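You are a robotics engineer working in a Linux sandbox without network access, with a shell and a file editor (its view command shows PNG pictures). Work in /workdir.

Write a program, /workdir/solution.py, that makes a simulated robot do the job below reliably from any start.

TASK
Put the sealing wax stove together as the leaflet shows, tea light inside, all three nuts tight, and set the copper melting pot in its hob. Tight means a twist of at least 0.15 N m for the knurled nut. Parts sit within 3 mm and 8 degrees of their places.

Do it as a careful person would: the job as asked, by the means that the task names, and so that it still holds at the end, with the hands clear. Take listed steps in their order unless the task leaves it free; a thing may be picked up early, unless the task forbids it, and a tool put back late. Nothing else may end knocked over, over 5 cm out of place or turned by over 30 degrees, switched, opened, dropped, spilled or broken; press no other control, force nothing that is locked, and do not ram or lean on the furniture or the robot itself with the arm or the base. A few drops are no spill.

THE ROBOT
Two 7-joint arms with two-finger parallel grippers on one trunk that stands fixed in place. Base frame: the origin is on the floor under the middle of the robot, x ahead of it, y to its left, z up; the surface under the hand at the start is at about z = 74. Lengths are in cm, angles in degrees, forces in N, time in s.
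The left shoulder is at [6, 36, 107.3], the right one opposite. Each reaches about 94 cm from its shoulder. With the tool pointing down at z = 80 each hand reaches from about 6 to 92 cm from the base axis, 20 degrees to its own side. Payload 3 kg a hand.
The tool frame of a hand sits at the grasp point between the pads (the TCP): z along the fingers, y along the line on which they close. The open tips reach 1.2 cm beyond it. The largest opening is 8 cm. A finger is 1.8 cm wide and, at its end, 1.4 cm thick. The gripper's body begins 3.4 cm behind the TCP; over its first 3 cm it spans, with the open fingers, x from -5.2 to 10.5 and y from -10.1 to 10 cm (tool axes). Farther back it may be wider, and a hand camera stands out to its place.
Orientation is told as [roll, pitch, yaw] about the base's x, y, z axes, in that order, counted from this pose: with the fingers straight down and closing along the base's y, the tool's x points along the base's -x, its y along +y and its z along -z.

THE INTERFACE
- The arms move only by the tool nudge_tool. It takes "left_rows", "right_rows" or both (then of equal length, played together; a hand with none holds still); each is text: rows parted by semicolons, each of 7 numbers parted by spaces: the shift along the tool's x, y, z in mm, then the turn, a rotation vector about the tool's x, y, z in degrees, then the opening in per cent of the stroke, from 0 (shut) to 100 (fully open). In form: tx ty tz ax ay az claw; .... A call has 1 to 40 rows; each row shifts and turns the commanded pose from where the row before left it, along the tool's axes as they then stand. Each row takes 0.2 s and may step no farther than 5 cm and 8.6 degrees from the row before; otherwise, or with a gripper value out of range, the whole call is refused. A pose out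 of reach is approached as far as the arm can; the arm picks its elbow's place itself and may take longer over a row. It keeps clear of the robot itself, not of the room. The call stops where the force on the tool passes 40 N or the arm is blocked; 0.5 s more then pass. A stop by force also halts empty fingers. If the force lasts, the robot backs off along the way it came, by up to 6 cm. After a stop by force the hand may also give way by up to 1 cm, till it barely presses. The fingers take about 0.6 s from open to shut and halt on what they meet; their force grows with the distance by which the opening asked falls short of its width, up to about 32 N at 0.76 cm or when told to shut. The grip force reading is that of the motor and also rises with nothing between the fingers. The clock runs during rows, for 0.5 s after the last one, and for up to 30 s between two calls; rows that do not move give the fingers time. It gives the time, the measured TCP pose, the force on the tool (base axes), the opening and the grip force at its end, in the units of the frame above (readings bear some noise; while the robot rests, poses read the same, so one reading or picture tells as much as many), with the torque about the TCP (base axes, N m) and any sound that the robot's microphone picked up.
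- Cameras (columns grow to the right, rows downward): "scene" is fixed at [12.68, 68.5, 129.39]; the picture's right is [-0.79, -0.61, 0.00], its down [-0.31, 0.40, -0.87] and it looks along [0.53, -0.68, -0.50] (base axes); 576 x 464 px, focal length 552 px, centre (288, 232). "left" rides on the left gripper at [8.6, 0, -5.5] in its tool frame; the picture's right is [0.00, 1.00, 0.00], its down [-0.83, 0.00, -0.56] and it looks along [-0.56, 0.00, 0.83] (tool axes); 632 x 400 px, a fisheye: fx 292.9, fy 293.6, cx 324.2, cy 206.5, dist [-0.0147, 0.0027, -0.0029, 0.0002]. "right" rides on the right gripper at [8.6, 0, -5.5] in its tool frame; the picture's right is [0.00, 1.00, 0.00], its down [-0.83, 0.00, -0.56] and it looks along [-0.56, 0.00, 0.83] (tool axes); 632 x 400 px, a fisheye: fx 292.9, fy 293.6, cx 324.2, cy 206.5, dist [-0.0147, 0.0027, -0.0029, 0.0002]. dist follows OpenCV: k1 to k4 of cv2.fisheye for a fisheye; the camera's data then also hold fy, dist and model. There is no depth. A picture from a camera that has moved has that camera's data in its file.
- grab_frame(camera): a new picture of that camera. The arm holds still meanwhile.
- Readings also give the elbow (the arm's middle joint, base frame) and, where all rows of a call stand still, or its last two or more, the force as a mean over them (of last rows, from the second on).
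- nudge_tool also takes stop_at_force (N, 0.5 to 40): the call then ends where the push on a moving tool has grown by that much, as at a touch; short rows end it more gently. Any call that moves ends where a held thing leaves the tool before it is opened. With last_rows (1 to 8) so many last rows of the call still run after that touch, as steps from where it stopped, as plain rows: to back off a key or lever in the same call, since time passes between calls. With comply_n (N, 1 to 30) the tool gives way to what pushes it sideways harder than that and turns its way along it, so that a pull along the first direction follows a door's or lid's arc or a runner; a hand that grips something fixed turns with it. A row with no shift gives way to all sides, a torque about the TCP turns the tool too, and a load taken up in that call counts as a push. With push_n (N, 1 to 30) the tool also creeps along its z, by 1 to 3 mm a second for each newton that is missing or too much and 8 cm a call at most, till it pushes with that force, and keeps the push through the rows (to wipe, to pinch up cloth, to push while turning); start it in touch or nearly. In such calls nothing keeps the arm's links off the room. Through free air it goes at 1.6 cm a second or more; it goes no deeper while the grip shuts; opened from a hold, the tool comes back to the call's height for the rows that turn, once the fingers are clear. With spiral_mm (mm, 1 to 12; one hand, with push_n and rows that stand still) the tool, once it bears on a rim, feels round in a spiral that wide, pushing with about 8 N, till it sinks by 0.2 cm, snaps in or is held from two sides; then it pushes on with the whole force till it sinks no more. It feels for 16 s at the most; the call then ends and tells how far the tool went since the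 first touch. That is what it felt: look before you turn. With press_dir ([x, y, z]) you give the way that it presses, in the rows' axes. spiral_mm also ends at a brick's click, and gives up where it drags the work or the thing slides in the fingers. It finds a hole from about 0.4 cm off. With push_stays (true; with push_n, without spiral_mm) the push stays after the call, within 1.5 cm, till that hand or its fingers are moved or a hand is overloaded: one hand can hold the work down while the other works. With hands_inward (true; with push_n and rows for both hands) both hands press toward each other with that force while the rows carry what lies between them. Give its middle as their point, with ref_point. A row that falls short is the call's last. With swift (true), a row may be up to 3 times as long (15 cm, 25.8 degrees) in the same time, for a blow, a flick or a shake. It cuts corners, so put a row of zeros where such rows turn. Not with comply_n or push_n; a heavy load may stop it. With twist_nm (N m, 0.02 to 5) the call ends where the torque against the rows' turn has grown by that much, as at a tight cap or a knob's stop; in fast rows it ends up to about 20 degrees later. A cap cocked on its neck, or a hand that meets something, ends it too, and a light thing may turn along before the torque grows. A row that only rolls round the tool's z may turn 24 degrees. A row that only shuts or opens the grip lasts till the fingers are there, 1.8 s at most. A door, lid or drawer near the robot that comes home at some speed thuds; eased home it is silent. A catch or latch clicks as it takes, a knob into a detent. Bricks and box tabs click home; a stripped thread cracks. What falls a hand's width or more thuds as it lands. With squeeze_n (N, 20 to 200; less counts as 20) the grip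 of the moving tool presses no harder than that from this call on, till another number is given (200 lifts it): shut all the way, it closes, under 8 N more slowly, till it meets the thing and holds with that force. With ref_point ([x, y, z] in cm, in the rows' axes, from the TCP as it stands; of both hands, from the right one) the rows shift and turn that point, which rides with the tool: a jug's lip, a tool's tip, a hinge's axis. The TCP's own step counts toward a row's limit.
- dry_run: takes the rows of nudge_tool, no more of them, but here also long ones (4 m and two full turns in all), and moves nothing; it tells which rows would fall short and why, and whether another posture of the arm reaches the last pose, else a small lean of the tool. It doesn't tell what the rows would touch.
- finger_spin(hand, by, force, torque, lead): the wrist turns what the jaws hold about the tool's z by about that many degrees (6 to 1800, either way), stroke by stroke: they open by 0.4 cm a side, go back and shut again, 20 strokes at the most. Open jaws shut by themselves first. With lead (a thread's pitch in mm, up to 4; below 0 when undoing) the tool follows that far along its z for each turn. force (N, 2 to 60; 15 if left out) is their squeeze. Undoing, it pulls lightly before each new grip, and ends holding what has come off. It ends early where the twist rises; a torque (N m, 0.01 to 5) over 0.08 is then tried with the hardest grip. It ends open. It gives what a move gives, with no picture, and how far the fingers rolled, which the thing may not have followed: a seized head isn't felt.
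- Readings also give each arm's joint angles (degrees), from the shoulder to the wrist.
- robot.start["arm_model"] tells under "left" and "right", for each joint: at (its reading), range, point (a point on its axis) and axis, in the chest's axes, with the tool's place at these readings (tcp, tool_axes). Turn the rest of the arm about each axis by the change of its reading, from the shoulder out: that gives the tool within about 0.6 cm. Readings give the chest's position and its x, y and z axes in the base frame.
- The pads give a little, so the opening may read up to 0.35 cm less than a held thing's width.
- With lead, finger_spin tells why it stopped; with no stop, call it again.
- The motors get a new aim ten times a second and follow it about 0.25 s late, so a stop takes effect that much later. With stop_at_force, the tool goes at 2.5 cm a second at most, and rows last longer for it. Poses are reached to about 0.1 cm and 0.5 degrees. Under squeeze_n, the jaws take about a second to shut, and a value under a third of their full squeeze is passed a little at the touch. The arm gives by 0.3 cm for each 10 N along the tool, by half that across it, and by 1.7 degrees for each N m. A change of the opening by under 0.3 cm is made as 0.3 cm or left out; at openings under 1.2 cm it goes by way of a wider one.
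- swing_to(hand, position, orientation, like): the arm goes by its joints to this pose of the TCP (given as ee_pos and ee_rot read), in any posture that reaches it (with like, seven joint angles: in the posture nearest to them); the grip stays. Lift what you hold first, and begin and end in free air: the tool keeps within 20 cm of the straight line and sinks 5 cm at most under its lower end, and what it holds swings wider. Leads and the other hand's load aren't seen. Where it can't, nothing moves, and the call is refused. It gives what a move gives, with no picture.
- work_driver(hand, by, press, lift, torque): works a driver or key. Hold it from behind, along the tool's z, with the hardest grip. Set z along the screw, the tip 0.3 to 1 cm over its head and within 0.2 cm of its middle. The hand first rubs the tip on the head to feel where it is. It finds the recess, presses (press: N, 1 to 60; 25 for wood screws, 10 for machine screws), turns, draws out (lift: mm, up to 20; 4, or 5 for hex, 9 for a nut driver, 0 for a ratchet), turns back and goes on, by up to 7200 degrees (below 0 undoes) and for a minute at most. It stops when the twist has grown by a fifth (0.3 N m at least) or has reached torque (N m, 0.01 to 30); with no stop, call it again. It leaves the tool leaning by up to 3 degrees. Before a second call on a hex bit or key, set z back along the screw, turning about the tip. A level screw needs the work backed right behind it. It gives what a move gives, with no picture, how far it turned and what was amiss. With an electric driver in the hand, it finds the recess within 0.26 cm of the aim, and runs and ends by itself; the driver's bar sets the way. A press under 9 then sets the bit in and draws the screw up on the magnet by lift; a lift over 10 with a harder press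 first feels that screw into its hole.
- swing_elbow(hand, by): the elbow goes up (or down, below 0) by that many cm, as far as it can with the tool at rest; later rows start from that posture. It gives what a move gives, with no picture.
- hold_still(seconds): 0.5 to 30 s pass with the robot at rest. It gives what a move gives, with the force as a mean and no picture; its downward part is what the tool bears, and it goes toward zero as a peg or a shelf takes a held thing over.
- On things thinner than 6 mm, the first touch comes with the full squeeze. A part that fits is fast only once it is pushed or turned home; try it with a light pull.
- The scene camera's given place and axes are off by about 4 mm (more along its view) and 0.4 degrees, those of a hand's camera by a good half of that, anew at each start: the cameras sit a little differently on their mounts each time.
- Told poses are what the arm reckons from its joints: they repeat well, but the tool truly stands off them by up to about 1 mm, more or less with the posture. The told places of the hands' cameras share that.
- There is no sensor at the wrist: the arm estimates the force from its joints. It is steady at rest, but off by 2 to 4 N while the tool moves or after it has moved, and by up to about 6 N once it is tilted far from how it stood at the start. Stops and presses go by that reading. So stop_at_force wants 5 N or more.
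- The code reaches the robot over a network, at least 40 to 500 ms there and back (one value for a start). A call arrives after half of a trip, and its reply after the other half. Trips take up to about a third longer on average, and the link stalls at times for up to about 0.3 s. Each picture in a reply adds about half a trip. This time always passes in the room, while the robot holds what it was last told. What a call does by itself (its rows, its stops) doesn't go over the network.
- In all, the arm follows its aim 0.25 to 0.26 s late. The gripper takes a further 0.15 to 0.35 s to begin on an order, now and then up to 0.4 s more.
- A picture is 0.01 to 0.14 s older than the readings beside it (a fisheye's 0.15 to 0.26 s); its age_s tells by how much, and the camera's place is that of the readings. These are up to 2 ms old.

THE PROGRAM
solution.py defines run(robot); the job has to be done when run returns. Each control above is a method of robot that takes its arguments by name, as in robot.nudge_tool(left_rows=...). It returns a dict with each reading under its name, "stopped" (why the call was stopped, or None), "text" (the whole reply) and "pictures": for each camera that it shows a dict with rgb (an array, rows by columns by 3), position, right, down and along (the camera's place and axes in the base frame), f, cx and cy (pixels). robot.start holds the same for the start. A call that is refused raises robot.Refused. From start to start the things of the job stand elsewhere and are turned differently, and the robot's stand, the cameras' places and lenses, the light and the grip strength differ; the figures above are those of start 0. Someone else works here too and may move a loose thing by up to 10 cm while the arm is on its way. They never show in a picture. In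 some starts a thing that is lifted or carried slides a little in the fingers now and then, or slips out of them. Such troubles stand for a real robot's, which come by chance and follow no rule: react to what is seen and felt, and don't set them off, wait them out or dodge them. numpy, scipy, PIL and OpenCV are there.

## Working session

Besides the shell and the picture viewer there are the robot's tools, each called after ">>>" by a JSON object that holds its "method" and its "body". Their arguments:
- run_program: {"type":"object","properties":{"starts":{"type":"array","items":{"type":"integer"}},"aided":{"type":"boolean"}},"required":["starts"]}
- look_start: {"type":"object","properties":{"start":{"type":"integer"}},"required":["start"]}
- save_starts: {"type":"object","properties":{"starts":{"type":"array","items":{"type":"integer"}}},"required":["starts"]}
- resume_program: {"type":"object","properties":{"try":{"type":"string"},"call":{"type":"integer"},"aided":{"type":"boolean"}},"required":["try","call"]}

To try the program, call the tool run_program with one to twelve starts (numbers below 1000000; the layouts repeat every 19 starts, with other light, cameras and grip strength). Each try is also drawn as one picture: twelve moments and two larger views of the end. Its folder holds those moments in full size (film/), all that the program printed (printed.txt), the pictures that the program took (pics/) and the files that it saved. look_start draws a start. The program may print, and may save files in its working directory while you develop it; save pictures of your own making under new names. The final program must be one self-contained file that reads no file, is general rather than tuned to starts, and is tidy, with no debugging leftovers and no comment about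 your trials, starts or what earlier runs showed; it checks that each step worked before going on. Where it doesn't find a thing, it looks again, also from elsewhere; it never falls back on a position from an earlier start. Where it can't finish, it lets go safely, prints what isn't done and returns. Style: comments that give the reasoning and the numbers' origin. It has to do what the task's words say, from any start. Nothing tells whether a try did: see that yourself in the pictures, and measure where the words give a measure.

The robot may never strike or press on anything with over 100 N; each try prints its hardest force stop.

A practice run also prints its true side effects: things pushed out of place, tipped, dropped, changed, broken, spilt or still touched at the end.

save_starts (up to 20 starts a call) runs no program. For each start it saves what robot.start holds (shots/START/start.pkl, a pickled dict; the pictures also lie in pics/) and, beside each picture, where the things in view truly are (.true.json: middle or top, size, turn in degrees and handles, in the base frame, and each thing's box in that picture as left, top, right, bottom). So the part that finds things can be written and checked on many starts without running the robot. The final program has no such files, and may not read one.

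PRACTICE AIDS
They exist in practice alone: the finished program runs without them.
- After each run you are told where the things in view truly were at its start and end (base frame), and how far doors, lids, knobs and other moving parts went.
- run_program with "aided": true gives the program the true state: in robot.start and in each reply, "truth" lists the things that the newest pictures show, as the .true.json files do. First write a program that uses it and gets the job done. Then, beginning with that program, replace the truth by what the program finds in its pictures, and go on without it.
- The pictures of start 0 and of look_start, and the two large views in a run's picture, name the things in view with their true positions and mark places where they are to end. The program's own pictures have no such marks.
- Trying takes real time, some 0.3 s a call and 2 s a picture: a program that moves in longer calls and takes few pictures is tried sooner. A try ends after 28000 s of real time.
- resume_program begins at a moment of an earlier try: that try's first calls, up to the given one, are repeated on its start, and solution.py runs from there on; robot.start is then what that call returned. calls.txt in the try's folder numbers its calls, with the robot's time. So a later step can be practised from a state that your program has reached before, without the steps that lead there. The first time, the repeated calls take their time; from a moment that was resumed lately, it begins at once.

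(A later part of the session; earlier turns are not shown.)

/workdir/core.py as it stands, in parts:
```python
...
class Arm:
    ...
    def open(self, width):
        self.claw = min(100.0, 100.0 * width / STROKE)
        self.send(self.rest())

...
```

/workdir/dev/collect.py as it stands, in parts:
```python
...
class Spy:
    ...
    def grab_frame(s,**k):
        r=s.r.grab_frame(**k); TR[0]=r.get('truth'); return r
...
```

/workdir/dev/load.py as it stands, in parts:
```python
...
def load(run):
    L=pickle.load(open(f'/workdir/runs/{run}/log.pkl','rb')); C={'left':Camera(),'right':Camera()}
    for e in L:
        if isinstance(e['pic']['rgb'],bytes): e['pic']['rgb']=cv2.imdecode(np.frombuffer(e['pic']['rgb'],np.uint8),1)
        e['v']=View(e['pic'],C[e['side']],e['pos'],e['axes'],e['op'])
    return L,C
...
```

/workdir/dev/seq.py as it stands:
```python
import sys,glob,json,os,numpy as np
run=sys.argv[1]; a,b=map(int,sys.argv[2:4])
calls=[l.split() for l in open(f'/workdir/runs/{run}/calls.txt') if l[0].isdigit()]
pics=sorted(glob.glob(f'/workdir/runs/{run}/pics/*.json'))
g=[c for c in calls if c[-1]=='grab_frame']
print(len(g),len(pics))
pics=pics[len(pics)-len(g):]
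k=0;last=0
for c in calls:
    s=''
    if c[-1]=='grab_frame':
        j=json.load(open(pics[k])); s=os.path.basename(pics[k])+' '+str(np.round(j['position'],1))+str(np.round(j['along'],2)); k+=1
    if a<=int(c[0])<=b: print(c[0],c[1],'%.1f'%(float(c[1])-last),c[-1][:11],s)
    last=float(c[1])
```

>>> {"method": "resume_program", "body": {"try": "033_start75", "call": 799, "aided": true}}

```text
start 75: the program ran to its end; ended at 1521 s after 81 calls; force stops 0; side effects: stove nut is still touched; picture: runs/034_start75/film.png
truly, at the start (base frame, cm): stove base middle [76.0, -9.7, 79.0], turned -164.0 degrees; tea light middle [75.3, -36.1, 75.7], turned 102.0 degrees; brass pillar middle [51.3, 17.9, 76.3], turned -53.0 degrees; brass pillar middle [80.1, 6.9, 77.2], turned 95.0 degrees; brass pillar middle [67.3, 26.3, 77.2], turned 110.0 degrees; hob plate middle [63.1, 10.0, 76.5], turned -90.0 degrees; copper melting pot middle [62.2, -24.4, 76.2], turned 58.0 degrees; knurled nut middle [53.5, 3.1, 74.9], turned 14.0 degrees; knurled nut middle [73.7, -28.7, 75.6], turned -36.0 degrees; knurled nut middle [56.1, -34.4, 75.6], turned -172.0 degrees; stove work board middle [69.2, -8.0, 75.1], turned -90.0 degrees
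truly, at the end (base frame, cm): stove base middle [61.3, -7.8, 79.0], turned -165.0 degrees; tea light middle [61.2, -7.8, 77.4], turned 85.0 degrees; brass pillar middle [56.9, -6.6, 79.4], turned -83.0 degrees; brass pillar middle [64.6, -4.7, 79.4], turned 82.0 degrees; brass pillar middle [62.5, -12.2, 79.4], turned 78.0 degrees; hob plate middle [61.3, -7.8, 81.9], turned -46.0 degrees; copper melting pot middle [62.2, -24.4, 76.2], turned 58.0 degrees; knurled nut middle [64.6, -4.6, 82.8], turned 43.0 degrees; knurled nut middle [56.9, -6.6, 82.8], turned -27.0 degrees; knurled nut middle [62.5, -12.3, 82.9], turned -46.0 degrees; stove work board middle [69.2, -8.0, 75.1], turned -90.0 degrees; stove leaflet middle [96.6, 6.7, 87.3], turned -89.0 degrees
 commanded pose is now the measured one
back yaw -10.0 Tz 0.040 op 3.78 gf 0.0 None
shut yaw -10.0 Tz 0.070 op 2.38 gf 22.0 None
row 2 twist 0.15 yaw -10.4 Tz -0.080 op 2.38 gf 21.9 stopped in row 2 (left hand): the torque grew by the amount asked; the commanded pose is now the measured one
open yaw -10.4 Tz 0.000 op 3.78 gf 0.0 None
shut yaw -9.9 Tz 0.000 op 2.38 gf 22.3 None
row 2 twist 0.20 yaw -10.4 Tz 0.130 op 2.38 gf 22.0 stopped in row 2 (left hand): the torque grew by the amount asked; the commanded pose is now the measured one
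open yaw -10.4 Tz 0.060 op 3.78 gf 0.1 None
shut yaw -9.9 Tz 0.080 op 2.37 gf 21.4 None
row 2 twist 0.25 yaw -12.9 Tz 0.090 op 2.38 gf 21.4 stopped in row 3 (left hand): the torque grew by the amount asked; the commanded pose is now the measured one
open yaw -12.9 Tz 0.080 op 3.78 gf 0.0 None
shut yaw -10.0 Tz 0.230 op 2.37 gf 21.6 None
row 2 twist 0.30 yaw -59.7 Tz 0.120 op 2.42 gf 21.4 None
open yaw -59.7 Tz 0.060 op 3.83 gf 0.0 None
shut yaw -10.1 Tz 0.110 op 2.38 gf 21.5 None
row 2 twist 0.40 yaw -60.0 Tz 0.200 op 2.43 gf 21.8 None
open yaw -60.0 Tz 0.050 op 3.83 gf 0.1 None
   nut rel 140.0 base -165.0
shut yaw -10.3 Tz 0.040 op 2.37 gf 22.1 None
row 8 twist 0.15 yaw -11.8 Tz 0.200 op 2.38 gf 22.2 stopped in row 2 (left hand): the torque grew by the amount asked; the commanded pose is now the measured one
open yaw -11.8 Tz 0.180 op 3.76 gf 0.0 None
shut yaw -10.3 Tz 0.120 op 2.37 gf 22.1 None
row 8 twist 0.20 yaw -12.4 Tz 0.240 op 2.38 gf 22.6 stopped in row 2 (left hand): the torque grew by the amount asked; the commanded pose is now the measured one
open yaw -12.4 Tz 0.230 op 3.76 gf 0.1 None
shut yaw -10.2 Tz 0.240 op 2.37 gf 21.5 None
row 8 twist 0.25 yaw -60.3 Tz 0.290 op 2.42 gf 21.8 None
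open yaw -60.3 Tz 0.300 op 3.83 gf 0.1 None
shut yaw -10.2 Tz 0.010 op 2.37 gf 21.7 None
row 8 twist 0.30 yaw -14.2 Tz 0.330 op 2.38 gf 21.8 stopped in row 3 (left hand): the torque grew by the amount asked; the commanded pose is now the measured one
open yaw -14.8 Tz 0.210 op 3.78 gf 0.2 None
shut yaw -10.7 Tz 0.100 op 2.37 gf 22.6 None
row 8 twist 0.40 yaw -60.7 Tz 0.010 op 2.42 gf 22.2 None
open yaw -60.7 Tz 0.090 op 3.83 gf 0.0 None
   nut rel 139.0 base -165.0
shut yaw -10.4 Tz 0.260 op 2.37 gf 22.0 None
[0.41, 0.4, 0.36, 0.37, 0.24, 0.28, 0.25, 0.22, 0.21, 0.21, 0.23, 0.16, 0.04, -0.02, 0.23, 0.28, 0.37, 0.38, 0.26, 0.33, 0.36, 0.32, 0.28, 0.21, 0.25]
open yaw -60.8 Tz 0.160 op 3.83 gf 0.0 None
   nut rel 138.0 base -165.0
```

```bash
cd /workdir && cut -c1-110 runs/034_start75/printed.txt | head -24; python - <<'E'
import pickle,glob
for f in sorted(glob.glob('shots/*/start.pkl'))[:1]:
    s=pickle.load(open(f,'rb')); print(s.keys())
E
grep -rl "grasp_force\|gf " runs/*/printed.txt | head
```

```text
[-0.1, 0.4, -70.1] 3.78
   nut rel 140.0 base -165.0
back yaw -9.6 Tz 0.090 op 3.78 gf 0.1 None
still yaw -10.0 Tz 0.030 op 3.78 gf 0.1 None
open fingers twist 0.05 yaw -27.7 Tz 0.000 op 3.78 gf 0.0 stopped in row 6 (left hand): the torque grew by the
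back yaw -9.7 Tz 0.040 op 3.78 gf 0.0 None
still yaw -10.0 Tz 0.060 op 3.78 gf 0.1 None
open fingers twist 0.10 yaw -39.1 Tz 0.210 op 3.78 gf 0.2 stopped in row 9 (left hand): the torque grew by the
back yaw -9.9 Tz -0.010 op 3.78 gf 0.0 None
still yaw -10.2 Tz 0.010 op 3.78 gf 0.1 None
open fingers twist 0.15 yaw -16.9 Tz 0.060 op 3.78 gf 0.1 stopped in row 3 (left hand): the torque grew by the
back yaw -10.0 Tz 0.040 op 3.78 gf 0.0 None
shut yaw -10.0 Tz 0.070 op 2.38 gf 22.0 None
row 2 twist 0.15 yaw -10.4 Tz -0.080 op 2.38 gf 21.9 stopped in row 2 (left hand): the torque grew by the amou
open yaw -10.4 Tz 0.000 op 3.78 gf 0.0 None
shut yaw -9.9 Tz 0.000 op 2.38 gf 22.3 None
row 2 twist 0.20 yaw -10.4 Tz 0.130 op 2.38 gf 22.0 stopped in row 2 (left hand): the torque grew by the amoun
open yaw -10.4 Tz 0.060 op 3.78 gf 0.1 None
shut yaw -9.9 Tz 0.080 op 2.37 gf 21.4 None
row 2 twist 0.25 yaw -12.9 Tz 0.090 op 2.38 gf 21.4 stopped in row 3 (left hand): the torque grew by the amoun
open yaw -12.9 Tz 0.080 op 3.78 gf 0.0 None
shut yaw -10.0 Tz 0.230 op 2.37 gf 21.6 None
row 2 twist 0.30 yaw -59.7 Tz 0.120 op 2.42 gf 21.4 None
open yaw -59.7 Tz 0.060 op 3.83 gf 0.0 None
dict_keys(['stopped', 'text', 'time', 'left_ee_pos', 'left_ee_rot', 'left_force', 'left_torque', 'left_opening', 'left_grasp_force', 'left_joint angles', 'left_elbow', 'right_ee_pos', 'right_ee_rot', 'right_force', 'right_torque', 'right_opening', 'right_grasp_force', 'right_joint angles', 'right_elbow', 'chest position', 'chest axes', 'pictures', 'arm_model'])
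runs/003_start0/printed.txt
runs/009_start3/printed.txt
runs/027_start58/printed.txt
runs/028_start63/printed.txt
runs/029_start63/printed.txt
runs/030_start63/printed.txt
runs/034_start75/printed.txt
```

```bash
cd /workdir && for d in runs/00[3-9]* runs/01[0-2]* runs/015* runs/016* runs/019* runs/02[0-4]*; do echo "$d $(wc -l < $d/printed.txt) $(grep -ciE 'torque|Tz|twist' $d/printed.txt)"; done | awk '$3>0' ; for d in runs/01[3478]* runs/026* runs/031* runs/033*; do [ -f $d/trace.txt ] && echo "$(basename $d) $(awk '/== tightening/{if(n)printf "%d ",n; n=0; p=1} /== melting/{p=0} p&&/stroke/{n++} END{print n}' $d/trace.txt)"; done | paste -sd'|' | fold -w 200
```

```text
runs/003_start0 50 4
runs/009_start3 17 4
runs/011_start3 60 4
013_start1 |013_start2 |013_start3 |013_start5 |013_start7 |013_start9 |014_start13 0|014_start2 0|014_start3 0|014_start7 |017_start19 7 23 47|017_start20 |017_start23 13 7 7|017_start25 17 7 10|017_
start29 |017_start31 40 23|017_start34 0|017_start37 |018_start38 12 11 8|018_start39 8 9 8|018_start42 9 10 13|018_start44 9 8 8|018_start46 9 8 9|018_start47 13 11 8|018_start48 9 17 9|018_start49 |
018_start50 9 23 15|018_start53 16 15 16|018_start54 |018_start56 13 11 13|026_start58 37 23 11|026_start60 |026_start63 20 13 17|031_start50 14 11 12|031_start58 12 22 8|031_start60 9 8 9|031_start63
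 24 18 15|033_start74 13 17 27|033_start75 35 136|033_start77 13 105 30|033_start79 
```

```bash
cd /workdir && cut -c1-230 runs/003_start0/printed.txt | head -50; echo; cut -c1-330 runs/009_start3/printed.txt; echo; cut -c1-200 runs/011_start3/printed.txt | head -60
```

```text
dict_keys(['stopped', 'text', 'time', 'left_ee_pos', 'left_ee_rot', 'left_force', 'left_torque', 'left_opening', 'left_grasp_force', 'left_joint angles', 'left_elbow', 'right_ee_pos', 'right_ee_rot', 'right_force', 'right_torque',
[{'name': 'stove base', 'centre': [72.6, 2.4, 79.0], 'size': [13.1, 13.1, 8.3], 'yaw': 97.0, 'tilt': 0, 'foot_top_z': [74.9, 83.2]}, {'name': 'tea light', 'centre': [55.0, -32.3, 75.5], 'size': [3.8, 3.8, 1.6], 'yaw': -132.0, 'til
t1.9 right aim [ 45 -35 104] pos [44.99, -34.94, 104.01] [0.2, -0.1, 0.1] F [0.5, 1.4, -0.5] T [-0.09, 0.15, 0.09] op 7.99 0.1 []
time: 1.9
left_ee_pos: [56.79, 20.65, 104.54]
left_ee_rot: [0.0, 0.0, 0.1]
left_force: [-0.6, -0.8, -0.4]
left_torque: [0.12, -0.01, -0.08]
left_opening: 7.99
left_grasp_force: 0.1
left_joint angles: [10.6, -1.4, 6.2, 124.2, 0.2, 57.2, 16.8]
left_elbow: [13.1, 33.79, 139.1]
right_ee_pos: [44.99, -34.94, 104.01]
right_ee_rot: [0.2, -0.1, 0.1]
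right_force: [0.5, 1.4, -0.5]
right_torque: [-0.09, 0.15, 0.09]
right_opening: 7.99
right_grasp_force: 0.1
right_joint angles: [9.4, -26.0, -7.7, 149.7, -3.8, 56.0, 4.5]
right_elbow: [-0.21, -38.09, 139.3]
right joints allow a turn about the tool's z of: [160.0, -260.0]
chest position: [0.0, 0.02, 107.31]
chest axes: [[1.0, -0.0001, -0.0001], [0.0001, 1.0, -0.0001], [0.0001, 0.0001, 1.0]]
dict_keys(['stopped', 'text', 'time', 'left_ee_pos', 'left_ee_rot', 'left_force', 'left_torque', 'left_opening', 'left_grasp_force', 'left_joint angles', 'left_elbow', 'right_ee_pos', 'right_ee_rot', 'right_force', 'right_torque',
t4.4 left aim [ 72  14 100] pos [71.95, 14.07, 100.04] [0.1, -25.2, -0.1] F [0.5, -0.4, 1.2] T [0.11, 0.1, -0.05] op 7.99 0.1 []
taken
dict_keys(['stopped', 'text', 'taken', 'truth', 'pictures'])
t7.0 left aim [ 84  18 101] pos [84.07, 17.85, 100.99] [-0.1, -29.8, 0.0] F [-0.2, 0.4, 0.5] T [-0.05, 0.12, -0.26] op 7.99 0.2 []
t8.9 left aim [80 18 91] pos [79.93, 18.03, 90.93] [-0.2, -29.8, 0.0] F [-0.1, -0.1, 0.8] T [0.09, 0.16, -0.07] op 7.99 0.0 []
t10.8 left aim [ 84   8 101] pos [83.98, 8.07, 100.97] [0.3, -30.0, -0.1] F [-0.3, 1.4, -1.5] T [-0.12, -0.06, -0.28] op 7.99 0.1 []
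t12.5 left aim [80  8 91] pos [80.1, 7.92, 91.1] [0.2, -30.3, -0.1] F [0.1, 1.2, -0.1] T [0.01, 0.01, -0.22] op 7.99 0.1 []
t14.4 left aim [ 84  -2 101] pos [84.02, -1.97, 100.96] [-0.4, -29.7, 0.2] F [-0.5, -0.3, 1.3] T [0.06, 0.09, -0.11] op 7.99 0.0 []
t16.1 left aim [80 -2 91] pos [80.06, -1.92, 91.08] [0.2, -30.3, 0.0] F [-0.4, 1.2, 0.2] T [-0.11, 0.08, -0.27] op 7.99 0.0 []
t18.4 left aim [ 72  10 100] pos [71.95, 9.91, 99.99] [0.0, -0.2, 0.1] F [-1.2, 1.3, -1.1] T [-0.24, -0.18, -0.02] op 7.99 0.1 []
t20.1 left aim [72.6  2.4 90. ] pos [72.57, 2.41, 89.94] [0.0, 0.3, 0.0] F [0.6, -0.4, 0.1] T [0.07, 0.25, -0.19] op 7.99 0.1 []
t21.6 left aim [72.6  2.4 86. ] pos [72.59, 2.36, 85.96] [-0.1, -0.1, 0.0] F [1.5, 0.5, -1.1] T [-0.12, 0.36, -0.13] op 7.99 0.0 []
t24.1 left aim [63.1 19.1 88. ] pos [63.16, 19.13, 88.04] [0.1, 0.0, 0.0] F [-1.3, 0.9, 0.4] T [-0.04, 0.0, -0.2] op 7.99 0.1 []
t25.6 left aim [63.1 19.1 82. ] pos [63.09, 19.13, 82.03] [0.1, 0.0, 0.0] F [-0.5, 0.7, 1.0] T [-0.18, 0.04, -0.13] op 7.99 0.1 []
t27.6 left aim [76.3 22.8 88. ] pos [76.33, 22.82, 88.04] [-0.3, 0.1, -0.1] F [-0.5, 1.0, 0.3] T [-0.09, 0.07, -0.02] op 7.99 0.0 []
t28.7 left aim [76.3 22.8 82. ] pos [76.25, 22.81, 81.93] [0.0, -0.3, -0.1] F [-0.6, 0.7, -0.5] T [0.06, -0.03, 0.02] op 7.99 0.0 []
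t31.2 left aim [ 60  25 100] pos [60.06, 24.9, 99.94] [0.1, -0.1, -0.1] F [0.2, 1.1, -1.2] T [-0.12, 0.12, -0.07] op 7.99 0.0 []
t33.4 right aim [ 59.7 -17.8  88. ] pos [59.68, -17.82, 87.97] [-0.1, 0.2, 0.0] F [-1.1, 0.6, 0.3] T [-0.07, -0.1, 0.04] op 7.99 0.0 []
t34.9 right aim [ 59.7 -17.8  80.5] pos [59.7, -17.78, 80.54] [0.0, 0.0, 0.0] F [-1.0, 0.2, -0.7] T [0.02, -0.07, 0.06] op 7.99 0.1 []
t36.4 right aim [ 59.7 -17.8  88. ] pos [59.69, -17.9, 87.91] [0.0, -0.2, 0.0] F [0.6, 0.7, -1.5] T [-0.05, 0.26, 0.13] op 7.99 0.2 []
t38.0 right aim [ 55.  -32.3  88. ] pos [54.93, -32.23, 87.98] [0.2, -0.2, 0.1] F [-1.0, 0.6, -1.1] T [-0.1, 0.11, 0.04] op 7.99 0.0 []
t39.6 right aim [ 55.  -32.3  80.5] pos [55.03, -32.34, 80.55] [0.0, 0.0, 0.1] F [-0.9, 0.0, -0.3] T [0.1, 0.04, 0.05] op 7.99 0.2 []
t41.1 right aim [ 55.  -32.3  88. ] pos [55.07, -32.26, 87.97] [-0.3, 0.0, -0.4] F [-0.3, 0.9, -1.2] T [-0.16, 0.15, -0.04] op 7.99 0.0 []
t43.3 right aim [ 67.6 -10.2  88. ] pos [67.56, -10.23, 88.04] [0.2, 0.2, 0.0] F [-1.3, 1.7, -1.5] T [-0.29, -0.01, 0.0] op 7.99 0.0 []
t44.8 right aim [ 67.6 -10.2  80.5] pos [67.59, -10.11, 80.57] [-0.1, 0.0, 0.0] F [-0.9, -1.2, -0.7] T [0.2, 0.14, -0.01] op 7.99 0.1 []
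t46.3 right aim [ 67.6 -10.2  88. ] pos [67.53, -10.26, 87.89] [-0.1, -0.1, 0.0] F [-0.6, 0.1, -1.4] T [0.1, 0.08, 0.02] op 7.99 0.1 []

dict_keys(['stopped', 'text', 'time', 'left_ee_pos', 'left_ee_rot', 'left_force', 'left_mean force', 'left_torque', 'left_opening', 'left_grasp_force', 'left_joint angles', 'left_elbow', 'right_ee_pos', 'right_ee_rot', 'right_force', 'right_mean force', 'right_torque', 'right_opening', 'right_grasp_force', 'right_joint angles', 
   SAY ['fingers rolled: 292.0', 'strokes: 4', 'stopped: the twist at the wrist rose to the torque asked for']
dict_keys(['stopped', 'text', 'time', 'left_ee_pos', 'left_ee_rot', 'left_force', 'left_mean force', 'left_torque', 'left_opening', 'left_grasp_force', 'left_joint angles', 'left_elbow', 'right_ee_pos', 'right_ee_rot', 'right_force', 'right_mean force', 'right_torque', 'right_opening', 'right_grasp_force', 'right_joint angles', 
t312.3 right aim None pos [59.93, -8.85, 83.72] [-0.3, -1.0, -42.1] F [0.3, -0.4, 0.3] T [0.28, 0.09, -0.13] op 3.78 0.0
   TRUE stove base [55.1, -7.2, 78.9] -106.0 3 {}
   TRUE hob plate [55.0, -7.2, 81.7] 134.0 3 {}
   TRUE knurled nut [65.0, -24.4, 75.6] -136.0 0 {}
   TRUE knurled nut [59.4, -8.4, 82.8] 126.0 3 {}
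   TRUE knurled nut [76.8, -29.6, 75.6] -164.0 0 {}
   SAY ['fingers rolled: 31.0', 'strokes: 1', 'stopped: the grip shut on nothing']
dict_keys(['stopped', 'text', 'time', 'left_ee_pos', 'left_ee_rot', 'left_force', 'left_mean force', 'left_torque', 'left_opening', 'left_grasp_force', 'left_joint angles', 'left_elbow', 'right_ee_pos', 'right_ee_rot', 'right_force', 'right_mean force', 'right_torque', 'right_opening', 'right_grasp_force', 'right_joint angles', 
t330.3 right aim None pos [59.85, -8.88, 83.65] [-0.9, -1.0, -17.4] F [0.1, -1.5, -0.6] T [0.31, 0.11, 0.07] op 0.0 20.5
   TRUE stove base [54.1, -5.9, 78.8] -105.0 9 {}
   TRUE hob plate [53.6, -6.0, 81.6] 134.0 8 {}
   TRUE knurled nut [65.0, -24.4, 75.6] -136.0 0 {}
   TRUE knurled nut [57.9, -7.2, 83.1] 126.0 9 {}
   TRUE knurled nut [76.8, -29.6, 75.6] -164.0 0 {}

t282.8 right aim [60.1 -8.6 83.7] pos [60.14, -8.63, 83.69] [0.1, 0.1, 35.2] F [0.6, -2.5, -1.7] T [0.6, 0.09, -0.21] op 3.78 0.1
open [60.14, -8.63, 83.69] [0.1, 0.1, 35.2] F [0.6, -2.5, -1.7] T [0.6, 0.09, -0.21] 3.78 LF [0.2, -0.2, 1.8] -0.01 [('base', [64.6, -9.6, 79.0], 77.0), (' nut', [60.1, -8.6, 82.8], -27.0)] None 
t287.2 left aim [ 70  10 100] pos [70.03, 9.99, 99.96] [-0.1, 0.1, -130.2] F [1.9, 0.2, 1.6] T [-0.02, 0.17, 0.17] op 0.0 20.2
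t289.0 left aim [71.68 -4.19 89.6 ] pos [71.6, -4.17, 89.54] [-0.3, -39.9, -130.0] F [-0.2, 1.9, 3.1] T [0.03, -0.03, 0.09] op 0.0 20.2
t290.2 left aim [69.68 -8.19 85.1 ] pos [69.71, -8.25, 85.07] [-0.2, -39.9, -130.0] F [0.7, 1.6, 2.7] T [-0.02, 0.04, -0.04] op 0.0 20.2
STOP stopped in row 11 (left hand): the force on the tool changed by as much as was asked; the commanded pose now lies on the row's line, as far along as the tool got
  SHORT  []
t293.1 left aim [69.68 -8.19 82.6 ] pos [69.74, -8.25, 83.61] [-0.3, -39.9, -130.0] F [-0.3, 2.4, 3.6] T [-0.05, 0.11, 0.12] op 0.0 20.4
   SAY ["left joints allow a turn about the tool's z of: [100.0, -230.0]"]
t294.3 left aim None pos [69.79, -8.23, 83.61] [0.2, -39.9, -130.2] F [-0.5, 0.5, 9.7] T [0.16, 0.06, -0.01] op 0.0 19.9
every row is in reach
every row is in reach
t296.1 right aim [60.1 -8.6 83.7] pos [60.14, -8.61, 83.72] [-0.1, 0.2, 65.0] F [-1.3, 0.5, 0.0] T [0.07, -0.1, 0.02] op 3.78 0.1
open [60.14, -8.61, 83.72] [-0.1, 0.2, 65.0] F [-1.3, 0.5, 0.0] T [0.07, -0.1, 0.02] 3.78 LF [1.1, 3.5, 15.8] -0.09 [('base', [64.6, -9.6, 79.0], 77.0), (' nut', [60.1, -8.6, 82.8], -27.0)] None 
t297.4 right aim None pos [60.12, -8.61, 83.74] [0.3, -0.1, 65.0] F [0.4, 0.0, 1.4] T [0.2, 0.05, -0.06] op 2.41 25.2
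shut [60.12, -8.61, 83.74] [0.3, -0.1, 65.0] F [0.4, 0.0, 1.4] T [0.2, 0.05, -0.06] 2.41 LF [1.3, 1.8, 10.8] -0.09 [('base', [64.6, -9.6, 79.0], 77.0), (' nut', [60.1, -8.6, 82.8], -27.0)] None 
turn [60.13, -8.61, 83.73] [0.0, -0.1, 57.1] F [0.2, -0.7, 2.2] T [0.32, -0.09, 0.02] 2.41 LF [-0.2, 3.7, 11.4] -0.1 [('base', [64.6, -9.6, 79.0], 77.0), (' nut', [60.1, -8.6, 82.8], -35.0)] None 
turn [60.13, -8.61, 83.73] [0.0, 0.2, 49.5] F [3.9, -1.0, -0.8] T [0.39, 0.16, -0.01] 2.41 LF [-0.1, 5.1, 15.7] -0.08 [('base', [64.6, -9.6, 79.0], 77.0), (' nut', [60.1, -8.6, 82.8], -42.0)] None 
turn [60.14, -8.62, 83.73] [0.0, 0.1, 41.4] F [1.2, -2.4, -0.3] T [0.49, 0.05, 0.01] 2.41 LF [0.1, 0.6, 10.2] -0.1 [('base', [64.6, -9.6, 79.0], 77.0), (' nut', [60.1, -8.6, 82.8], -50.0)] None 
turn [60.14, -8.62, 83.72] [0.0, 0.1, 33.3] F [1.2, -1.3, 1.6] T [0.35, -0.01, 0.03] 2.41 LF [0.3, 0.8, 10.7] -0.1 [('base', [64.6, -9.6, 79.0], 77.0), (' nut', [60.1, -8.6, 82.8], -58.0)] None 
turn [60.13, -8.63, 83.73] [0.0, 0.0, 25.2] F [0.9, -0.8, -0.2] T [0.19, 0.06, 0.23] 2.41 LF [0.2, 1.2, 11.1] -0.1 [('base', [64.6, -9.6, 79.1], 77.0), (' nut', [60.1, -8.6, 82.8], -65.0)] None 
turn [60.12, -8.63, 83.72] [0.0, -0.1, 17.4] F [0.0, -3.4, 0.3] T [0.36, -0.15, -0.03] 2.39 LF [-0.1, 3.6, 15.0] -0.11 [('base', [64.6, -9.7, 79.1], 77.0), (' nut', [60.1, -8.6, 82.8], -66.0)] None 
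turn [60.08, -8.63, 83.73] [0.0, 0.3, 9.5] F [-0.8, -0.5, -0.8] T [0.09, -0.05, 0.01] 2.38 LF [0.5, 0.5, 10.3] -0.09 [('base', [64.6, -9.6, 79.1], 77.0), (' nut', [60.1, -8.6, 82.8], -67.0)] None 
turn [60.07, -8.61, 83.72] [0.0, 0.2, 1.5] F [1.4, -2.5, 2.1] T [0.3, 0.01, 0.16] 2.38 LF [0.2, 3.5, 15.1] -0.11 [('base', [64.6, -9.6, 79.0], 76.0), (' nut', [60.1, -8.6, 82.8], -73.0)] None 
t308.3 right aim None pos [60.06, -8.61, 83.73] [0.0, 0.2, 1.0] F [1.1, -1.7, 2.1] T [0.27, 0.09, 0.04] op 3.88 0.1
open [60.06, -8.61, 83.73] [0.0, 0.2, 1.0] F [1.1, -1.7, 2.1] T [0.27, 0.09, 0.04] 3.88 LF [-0.1, 1.4, 12.7] -0.15 [('base', [64.6, -9.6, 79.1], 76.0), (' nut', [60.1, -8.6, 82.8], -73.0)] None 
back [60.12, -8.71, 83.68] [0.2, 0.2, 65.3] F [1.4, -3.0, 0.3] T [0.56, 0.24, -0.07] 3.88 LF [0.5, 1.0, 12.2] -0.11 [('base', [64.6, -9.6, 79.0], 76.0), (' nut', [60.1, -8.6, 82.8], -73.0)] None 
t311.2 right aim None pos [60.11, -8.56, 83.69] [0.2, 0.2, 65.1] F [-1.5, -0.7, 0.3] T [0.38, 0.02, -0.05] op 2.38 26.4
shut [60.11, -8.56, 83.69] [0.2, 0.2, 65.1] F [-1.5, -0.7, 0.3] T [0.38, 0.02, -0.05] 2.38 LF [1.2, 1.3, 12.5] -0.1 [('base', [64.6, -9.6, 79.1], 76.0), (' nut', [60.1, -8.6, 82.8], -73.0)] None 
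turn [60.13, -8.59, 83.72] [0.4, 0.1, 57.6] F [-1.1, 0.0, -1.6] T [0.39, 0.12, 0.33] 2.38 LF [-0.1, 3.4, 12.7] -0.26 [('base', [64.6, -9.6, 79.1], 76.0), (' nut', [60.1, -8.6, 82.8], -75.0)] None 
turn [60.07, -8.58, 83.69] [0.1, 0.0, 49.4] F [1.3, -0.5, -2.0] T [0.27, 0.16, 0.11] 2.41 LF [1.4, 1.0, 13.8] -0.2 [('base', [64.6, -9.6, 79.0], 76.0), (' nut', [60.1, -8.5, 82.8], -76.0)] None 
turn [60.09, -8.56, 83.69] [0.0, 0.0, 41.5] F [-1.4, -1.8, 0.8] T [0.32, -0.09, 0.09] 2.41 LF [2.1, 0.9, 11.4] -0.19 [('base', [64.6, -9.6, 79.0], 76.0), (' nut', [60.1, -8.5, 82.8], -76.0)] None 
turn [60.06, -8.59, 83.69] [0.1, 0.0, 33.4] F [-0.2, -1.7, 0.9] T [0.38, 0.07, 0.0] 2.38 LF [2.2, 0.9, 11.4] -0.17 [('base', [64.6, -9.6, 79.1], 76.0), (' nut', [60.1, -8.5, 82.8], -76.0)] None 
turn [60.07, -8.58, 83.7] [0.1, -0.1, 25.9] F [-0.5, 1.3, 0.5] T [0.34, 0.09, 0.36] 2.38 LF [2.7, 0.4, 11.2] -0.18 [('base', [64.6, -9.6, 79.1], 76.0), (' nut', [60.1, -8.5, 82.8], -76.0)] None 
turn [60.08, -8.57, 83.71] [0.2, 0.0, 17.4] F [-1.7, 0.9, 0.6] T [0.45, 0.02, 0.18] 2.41 LF [3.1, 0.2, 11.3] -0.17 [('base', [64.6, -9.6, 79.1], 76.0), (' nut', [60.1, -8.5, 82.8], -76.0)] None 
turn [60.09, -8.57, 83.7] [0.2, 0.5, 9.3] F [-1.5, 1.4, 0.3] T [0.29, -0.03, -0.11] 2.41 LF [2.3, 0.6, 11.3] -0.16 [('base', [64.6, -9.6, 79.1], 76.0), (' nut', [60.1, -8.5, 82.8], -76.0)] None 
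turn [60.09, -8.57, 83.7] [-0.2, 0.4, 1.4] F [-2.1, 1.1, 0.3] T [0.32, -0.03, -0.2] 2.38 LF [2.0, 0.5, 11.1] -0.14 [('base', [64.6, -9.6, 79.1], 76.0), (' nut', [60.1, -8.5, 82.8], -76.0)] None 
t322.1 right aim None pos [60.07, -8.57, 83.72] [-0.2, 0.3, 1.4] F [-0.9, -1.6, -0.1] T [0.36, -0.03, -0.21] op 3.88 0.0
open [60.07, -8.57, 83.72] [-0.2, 0.3, 1.4] F [-0.9, -1.6, -0.1] T [0.36, -0.03, -0.21] 3.88 LF [1.1, 1.4, 11.6] -0.13 [('base', [64.6, -9.6, 79.0], 76.0), (' nut', [60.1, -8.5, 82.8], -76.0)] None 
back [60.15, -8.66, 83.64] [-0.1, 0.3, 65.4] F [-1.5, 0.0, 0.4] T [0.17, -0.14, -0.07] 3.88 LF [1.1, 1.4, 11.7] -0.12 [('base', [64.6, -9.6, 79.0], 76.0), (' nut', [60.1, -8.5, 82.8], -76.0)] None 
t325.0 right aim None pos [60.09, -8.57, 83.65] [0.3, 0.1, 65.1] F [-1.5, -0.3, -1.4] T [0.29, 0.05, 0.0] op 2.39 26.0
shut [60.09, -8.57, 83.65] [0.3, 0.1, 65.1] F [-1.5, -0.3, -1.4] T [0.29, 0.05, 0.0] 2.39 LF [1.3, 0.6, 11.4] 0.02 [('base', [64.6, -9.6, 79.1], 76.0), (' nut', [60.1, -8.5, 82.8], -76.0)] None 
STOP stopped in row 3 (right hand): the torque grew by the amount asked; the commanded pose is now the measured one
fast [60.03, -8.59, 83.67] [0.1, -0.1, 53.6] F [-1.0, -0.7, 1.2] T [0.23, 0.03, -0.05] 2.38 LF [0.7, 1.9, 11.4] 0.03 [('base', [64.6, -9.6, 79.1], 76.0), (' nut', [60.1, -8.5, 82.8], -80.0)] stopped i
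t327.7 right aim None pos [60.03, -8.59, 83.7] [0.1, 0.0, 53.1] F [0.3, -0.2, 0.1] T [0.2, 0.17, -0.09] op 3.88 0.2
open [60.03, -8.59, 83.7] [0.1, 0.0, 53.1] F [0.3, -0.2, 0.1] T [0.2, 0.17, -0.09] 3.88 LF [0.3, 1.8, 11.4] 0.01 [('base', [64.5, -9.6, 79.0], 76.0), (' nut', [60.1, -8.5, 82.8], -80.0)] None 
t329.1 right aim [60.1 -8.6 83.7] pos [60.08, -8.59, 83.63] [0.1, 0.0, 65.3] F [-1.9, -1.7, 1.1] T [0.35, 0.03, -0.04] op 3.88 0.1
t330.3 right aim None pos [60.08, -8.54, 83.66] [0.1, 0.0, 65.3] F [-3.1, -0.1, -1.0] T [0.29, 0.07, -0.06] op 2.41 25.6
shut [60.08, -8.54, 83.66] [0.1, 0.0, 65.3] F [-3.1, -0.1, -1.0] T [0.29, 0.07, -0.06] 2.41 LF [1.0, 0.9, 11.1] 0.01 [('base', [64.5, -9.6, 79.1], 76.0), (' nut', [60.1, -8.5, 82.8], -80.0)] None 
STOP stopped in row 3 (right hand): the torque grew by the amount asked; the commanded pose is now the measured one
fast [60.06, -8.55, 83.67] [0.2, 0.0, 53.8] F [0.3, -0.4, -0.3] T [0.4, 0.18, 0.04] 2.38 LF [1.1, 0.9, 11.4] 0.03 [('base', [64.5, -9.6, 79.1], 76.0), (' nut', [60.1, -8.5, 82.8], -80.0)] stopped in r
t333.0 right aim None pos [60.05, -8.56, 83.68] [0.1, -0.1, 53.8] F [0.9, -2.3, -0.2] T [0.41, 0.21, 0.06] op 3.88 0.0
open [60.05, -8.56, 83.68] [0.1, -0.1, 53.8] F [0.9, -2.3, -0.2] T [0.41, 0.21, 0.06] 3.88 LF [0.1, 1.4, 11.5] 0.01 [('base', [64.5, -9.6, 79.0], 76.0), (' nut', [60.1, -8.5, 82.8], -80.0)] None 
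t334.3 right aim [60.1 -8.6 83.7] pos [60.14, -8.62, 83.68] [0.1, 0.0, 65.1] F [1.3, -0.2, 0.3] T [0.29, 0.15, 0.02] op 3.88 0.0
t335.6 right aim None pos [60.09, -8.61, 83.68] [0.2, 0.0, 65.1] F [-2.2, -0.4, 1.1] T [0.4, 0.11, 0.02] op 2.41 26.5
shut [60.09, -8.61, 83.68] [0.2, 0.0, 65.1] F [-2.2, -0.4, 1.1] T [0.4, 0.11, 0.02] 2.41 LF [0.8, 1.0, 12.4] -0.02 [('base', [64.6, -9.6, 79.1], 76.0), (' nut', [60.1, -8.5, 82.8], -80.0)] None 
t336.9 right aim None pos [60.09, -8.6, 83.69] [0.2, 0.0, 65.1] F [-0.2, -1.0, 1.5] T [0.4, 0.03, 0.01] op 3.82 0.1
t338.5 right aim [60.1 -8.6 83.7] pos [60.11, -8.64, 83.69] [-0.1, 0.1, 34.8] F [1.4, -1.8, 0.2] T [0.35, 0.21, -0.1] op 3.82 0.1
   SAY ['fingers rolled: 60.0', 'strokes: 2']
spin [59.99, -8.24, 83.81] [0.3, -0.4, 10.5] F [0.6, -1.5, 0.0] T [0.24, 0.17, -0.2] 3.84 LF [0.6, 4.3, 12.2] -0.12 [('base', [64.3, -9.5, 79.1], 74.0), (' nut', [60.0, -8.2, 82.9], -82.0)] None 
```

```bash
cd /workdir && awk '$2>1309 && $2<1320' runs/033_start75/calls.txt
cat > solution.py <<'E'
import numpy as np, cv2
def rows(a,claw,row):
    n=int(abs(a)/row)+1
    return "; ".join(["0 0 0 0 0 %.3f %.1f"%(a/n,claw)]*n)
def run(robot):
    def nud(r,**k): return robot.nudge_tool(left_rows=r,**k)
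    def nut():
        t=robot.grab_frame(camera='left')['truth']; p=np.array(robot.start['left_ee_pos'])
        b=[q for q in t if q['name']=='stove base'][0]; n=min([q for q in t if q['name']=='knurled nut'],key=lambda q:np.linalg.norm(q['centre']-p))
        return (n['yaw']-b['yaw'])%360,b['yaw']
    O=47.5
    y=robot.start['left_ee_rot'][2]; print(y,nut())
    nud(rows(y+5,O,23))
    nud(rows(0,0,23),squeeze_n=200); x=nud(rows(nut()[0]-163,0,8)); nud(rows(0,O,23)); print(nut())
    nud(rows(-60,O,23))
    for i in range(26):
        a=nud(rows(0,0,23),squeeze_n=200); b=nud(rows(2,0,23)); c=nud(rows(0,O,23))
        print('%.1f shut %.2f turned %.2f open %.2f twist %.2f op %.2f'%(c['left_ee_rot'][2],a['left_torque'][2],b['left_torque'][2],c['left_torque'][2],b['left_torque'][2]-c['left_torque'][2],b['left_opening']),*nut())
E
```

```text
732 1310.1 s nudge_tool
733 1311.5 s nudge_tool
734 1312.0 s grab_frame
735 1313.8 s nudge_tool
736 1315.3 s nudge_tool
737 1316.8 s nudge_tool
738 1318.2 s nudge_tool
739 1318.7 s grab_frame
```

>>> {"method": "resume_program", "body": {"try": "033_start75", "call": 734, "aided": true}}

```text
start 75: the program ran to its end; ended at 1447 s after 112 calls; force stops 0; side effects: stove nut is still touched; picture: runs/035_start75/film.png
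truly, at the start (base frame, cm): stove base middle [76.0, -9.7, 79.0], turned -164.0 degrees; tea light middle [75.3, -36.1, 75.7], turned 102.0 degrees; brass pillar middle [51.3, 17.9, 76.3], turned -53.0 degrees; brass pillar middle [80.1, 6.9, 77.2], turned 95.0 degrees; brass pillar middle [67.3, 26.3, 77.2], turned 110.0 degrees; hob plate middle [63.1, 10.0, 76.5], turned -90.0 degrees; copper melting pot middle [62.2, -24.4, 76.2], turned 58.0 degrees; knurled nut middle [53.5, 3.1, 74.9], turned 14.0 degrees; knurled nut middle [73.7, -28.7, 75.6], turned -36.0 degrees; knurled nut middle [56.1, -34.4, 75.6], turned -172.0 degrees; stove work board middle [69.2, -8.0, 75.1], turned -90.0 degrees
truly, at the end (base frame, cm): stove base middle [61.3, -7.8, 79.0], turned -165.0 degrees; tea light middle [61.3, -7.8, 77.4], turned 85.0 degrees; brass pillar middle [56.9, -6.6, 79.4], turned -83.0 degrees; brass pillar middle [64.6, -4.7, 79.4], turned 82.0 degrees; brass pillar middle [62.5, -12.2, 79.4], turned 78.0 degrees; hob plate middle [61.3, -7.8, 81.9], turned -46.0 degrees; copper melting pot middle [62.2, -24.4, 76.2], turned 58.0 degrees; knurled nut middle [64.6, -4.6, 82.8], turned 43.0 degrees; knurled nut middle [56.9, -6.6, 82.8], turned -21.0 degrees; knurled nut middle [62.5, -12.3, 82.9], turned -46.0 degrees; stove work board middle [69.2, -8.0, 75.1], turned -90.0 degrees; stove leaflet middle [96.6, 6.7, 87.3], turned -89.0 degrees
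-77.5 (221.0, -165.0)
(163.0, -165.0)
-4.9 shut 0.05 turned 0.12 open 0.08 twist 0.04 op 2.43 161.0 -165.0
-7.0 shut 0.12 turned 0.12 open 0.00 twist 0.12 op 2.43 159.0 -165.0
-8.9 shut 0.03 turned 0.19 open 0.10 twist 0.09 op 2.43 157.0 -165.0
-10.9 shut 0.10 turned 0.05 open -0.01 twist 0.06 op 2.43 156.0 -165.0
-13.0 shut -0.01 turned 0.12 open 0.08 twist 0.04 op 2.43 156.0 -165.0
-14.7 shut 0.08 turned 0.08 open 0.04 twist 0.04 op 2.42 156.0 -165.0
-17.1 shut 0.03 turned 0.02 open 0.02 twist 0.00 op 2.42 156.0 -165.0
-19.0 shut 0.02 turned -0.01 open 0.00 twist -0.01 op 2.40 156.0 -165.0
-20.9 shut 0.00 turned 0.11 open 0.13 twist -0.02 op 2.38 156.0 -165.0
-23.0 shut 0.13 turned 0.20 open 0.11 twist 0.09 op 2.38 156.0 -165.0
-25.0 shut 0.16 turned 0.19 open 0.09 twist 0.10 op 2.38 154.0 -165.0
-26.8 shut 0.16 turned 0.22 open 0.09 twist 0.13 op 2.38 154.0 -166.0
-28.7 shut 0.12 turned 0.33 open 0.23 twist 0.10 op 2.38 152.0 -166.0
-31.0 shut 0.29 turned 0.31 open 0.08 twist 0.23 op 2.38 151.0 -166.0
-33.2 shut 0.12 turned 0.19 open 0.02 twist 0.17 op 2.38 149.0 -166.0
-34.8 shut 0.03 turned 0.27 open 0.07 twist 0.20 op 2.38 148.0 -166.0
-37.0 shut 0.05 turned 0.24 open 0.04 twist 0.20 op 2.38 145.0 -165.0
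-39.2 shut 0.07 turned 0.23 open 0.04 twist 0.19 op 2.38 145.0 -166.0
-41.1 shut 0.12 turned 0.24 open -0.01 twist 0.25 op 2.40 145.0 -166.0
-42.8 shut 0.02 turned 0.14 open -0.10 twist 0.24 op 2.42 145.0 -166.0
-44.9 shut -0.08 turned 0.28 open 0.12 twist 0.16 op 2.42 145.0 -166.0
-46.8 shut 0.11 turned 0.23 open 0.10 twist 0.13 op 2.43 144.0 -165.0
-49.1 shut 0.09 turned 0.23 open 0.14 twist 0.09 op 2.43 145.0 -166.0
-51.0 shut 0.15 turned 0.32 open 0.18 twist 0.14 op 2.43 145.0 -166.0
-52.9 shut 0.20 turned 0.28 open 0.17 twist 0.11 op 2.43 145.0 -165.0
-54.8 shut 0.13 turned 0.16 open 0.13 twist 0.03 op 2.43 144.0 -165.0
```

```bash
cd /workdir && python dev/seq.py 032_start74 1 400 | grep grab | cut -c1-110 | sed -n '36,100p'
```

```text
116 204.6 0.2 grab_frame 142_right.json [ 50.9 -41.5  86.6][ 0.46  0.46 -0.76]
124 219.4 0.3 grab_frame 151_right.json [53.7 -5.9 91.4][ 0.53 -0.36 -0.77]
129 230.0 0.3 grab_frame 157_right.json [53.8 -5.8 83.3][ 0.53 -0.37 -0.77]
133 236.1 0.3 grab_frame 161_right.json [54.4 -9.1 97.6][ 0.54 -0.15 -0.83]
135 239.7 0.3 grab_frame 163_right.json [ 58.1 -17.4  97.5][ 0.24  0.5  -0.83]
137 241.9 0.2 grab_frame 165_right.json [63.4 -8.7 93.5][ 0.19  0.53 -0.82]
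139 245.5 0.3 grab_frame 168_right.json [57.6  1.1 93.6][ 0.55 -0.09 -0.83]
143 251.5 0.2 grab_frame 172_right.json [60.5 -6.4 87.4][ 0.4   0.4  -0.82]
149 261.1 0.2 grab_frame 179_right.json [ 57.8 -13.3  93.8][ 0.49  0.27 -0.83]
154 271.3 0.2 grab_frame 185_right.json [ 58.  -13.4  86.4][ 0.49  0.28 -0.83]
156 273.6 0.3 grab_frame 187_right.json [ 58.1 -13.2  86.6][ 0.47  0.27 -0.84]
162 281.9 0.2 grab_frame 193_right.json [ 58.2 -13.1  92.8][ 0.46  0.27 -0.85]
168 289.5 0.2 grab_frame 200_right.json [ 57.7 -13.4  92.5][ 0.49  0.29 -0.82]
174 297.2 0.3 grab_frame 206_right.json [ 57.8 -13.2  92.4][ 0.5   0.28 -0.82]
180 306.0 0.4 grab_frame 213_right.json [ 57.9 -13.5  91.3][ 0.49  0.28 -0.82]
182 308.0 0.3 grab_frame 215_right.json [ 57.9 -13.5  91.3][ 0.49  0.28 -0.82]
187 313.9 0.3 grab_frame 220_right.json [ 57.8 -13.5  93.6][ 0.49  0.28 -0.82]
191 323.0 0.3 grab_frame 225_right.json [ 57.8 -13.5  86.3][ 0.49  0.28 -0.82]
193 325.1 0.2 grab_frame 227_right.json [ 58.1 -13.3  86.7][ 0.46  0.27 -0.85]
197 331.2 0.3 grab_frame 231_right.json [ 58.2 -13.3  92.7][ 0.46  0.26 -0.85]
201 340.7 0.2 grab_frame 236_right.json [ 57.7 -13.6  86.4][ 0.49  0.28 -0.83]
203 342.8 0.3 grab_frame 238_right.json [ 58.  -13.4  86.8][ 0.46  0.26 -0.85]
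209 351.1 0.2 grab_frame 244_right.json [ 58.  -13.2  92.8][ 0.45  0.25 -0.86]
215 358.8 0.3 grab_frame 251_right.json [ 58.  -13.7  92.5][ 0.48  0.29 -0.83]
218 362.2 0.3 grab_frame 254_right.json [ 57.8 -13.5  93.6][ 0.49  0.28 -0.83]
221 366.8 0.2 grab_frame 257_right.json [ 57.6 -13.7  91.3][ 0.48  0.29 -0.83]
223 372.1 0.2 grab_frame 259_right.json [ 57.6 -13.7  86.4][ 0.48  0.29 -0.83]
229 384.6 0.3 grab_frame 266_right.json [ 57.7 -13.6  86.4][ 0.48  0.29 -0.83]
231 386.6 0.3 grab_frame 268_right.json [ 57.7 -13.5  86.4][ 0.48  0.28 -0.83]
235 392.6 0.2 grab_frame 272_right.json [ 57.5 -13.7  92.5][ 0.48  0.28 -0.83]
239 402.0 0.3 grab_frame 277_right.json [ 57.3 -13.5  86.1][ 0.51  0.29 -0.81]
241 404.0 0.2 grab_frame 279_right.json [ 57.4 -13.6  86.2][ 0.5   0.29 -0.82]
245 410.0 0.3 grab_frame 283_right.json [ 57.5 -13.9  92.1][ 0.51  0.3  -0.8 ]
250 416.9 0.3 grab_frame 288_right.json [63.2 -5.4 85.8][ 0.57  0.15 -0.81]
256 427.2 0.3 grab_frame 295_right.json [53.8 -8.8 97.5][ 0.54 -0.16 -0.82]
258 431.0 0.3 grab_frame 297_right.json [ 57.8 -17.4  97.5][ 0.24  0.51 -0.82]
260 433.6 0.3 grab_frame 299_right.json [ 54.4 -14.5  97.6][ 0.49  0.28 -0.83]
262 437.1 0.2 grab_frame 301_right.json [ 63.  -17.7  97.5][-0.19  0.53 -0.83]
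264 439.7 0.3 grab_frame 303_left.json [ 47.3  30.  107.3][ 0.56  0.   -0.83]
267 445.4 0.3 grab_frame 306_right.json [ 47.4 -14.1 107.6][ 0.56 -0.   -0.83]
270 449.3 0.3 grab_frame 310_right.json [ 47.4 -36.1 107.5][ 0.56  0.   -0.83]
272 452.0 0.2 grab_frame 312_left.json [ 47.4   8.1 107.4][ 0.56  0.   -0.83]
275 468.7 0.3 grab_frame 315_right.json [62.8 -1.  93.4][ 0.55 -0.13 -0.83]
277 472.3 0.3 grab_frame 318_right.json [ 68.1 -11.3  93.6][ 0.23  0.52 -0.83]
281 478.2 0.2 grab_frame 322_right.json [63.3 -5.2 87.5][ 0.54  0.14 -0.83]
287 487.9 0.3 grab_frame 328_right.json [ 57.4 -13.6  93.8][ 0.49  0.29 -0.82]
292 498.3 0.3 grab_frame 334_right.json [ 57.6 -13.4  86.4][ 0.48  0.28 -0.83]
298 507.9 0.3 grab_frame 340_right.json [ 57.6 -17.3  97.6][ 0.24  0.5  -0.83]
301 512.8 0.3 grab_frame 343_right.json [53.9 -9.2 97.5][ 0.54 -0.14 -0.83]
305 519.6 0.2 grab_frame 347_left.json [42.5 18.4 93.3][ 0.52  0.22 -0.83]
307 523.1 0.2 grab_frame 349_left.json [46.1 29.5 93.4][ 0.3  -0.47 -0.83]
309 526.6 0.2 grab_frame 352_left.json [42.6 24.  87.4][ 0.55 -0.14 -0.83]
316 538.8 0.3 grab_frame 359_left.json [50.9 -2.  93.8][ 0.4  -0.4  -0.83]
320 544.5 0.2 grab_frame 363_left.json [50.9 -2.  91.2][ 0.4  -0.4  -0.82]
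322 546.5 0.3 grab_frame 365_left.json [50.9 -2.  91.2][ 0.4  -0.4  -0.82]
328 554.3 0.2 grab_frame 371_left.json [51.  -2.1 92.3][ 0.4  -0.39 -0.83]
334 562.1 0.2 grab_frame 378_left.json [50.7 -1.9 92.3][ 0.4  -0.39 -0.83]
338 571.5 0.3 grab_frame 382_left.json [51.  -1.9 86.2][ 0.4  -0.4  -0.83]
342 577.9 0.3 grab_frame 386_left.json [59.4 -3.7 97.5][ 0.09 -0.55 -0.83]
345 582.6 0.2 grab_frame 389_left.json [ 53.4 -10.8  97.3][ 0.56 -0.01 -0.83]
347 586.3 0.3 grab_frame 392_left.json [66.4 21.2 93.5][ 0.48  0.29 -0.83]
349 589.9 0.3 grab_frame 394_left.json [68.  32.6 93.4][ 0.38 -0.42 -0.83]
353 595.5 0.3 grab_frame 398_left.json [65.8 28.1 87.5][ 0.54 -0.14 -0.83]
360 608.0 0.2 grab_frame 405_left.json [53.8 -9.3 93.7][ 0.4  -0.39 -0.83]
365 618.2 0.2 grab_frame 411_left.json [53.9 -9.3 86.3][ 0.4  -0.39 -0.83]
```

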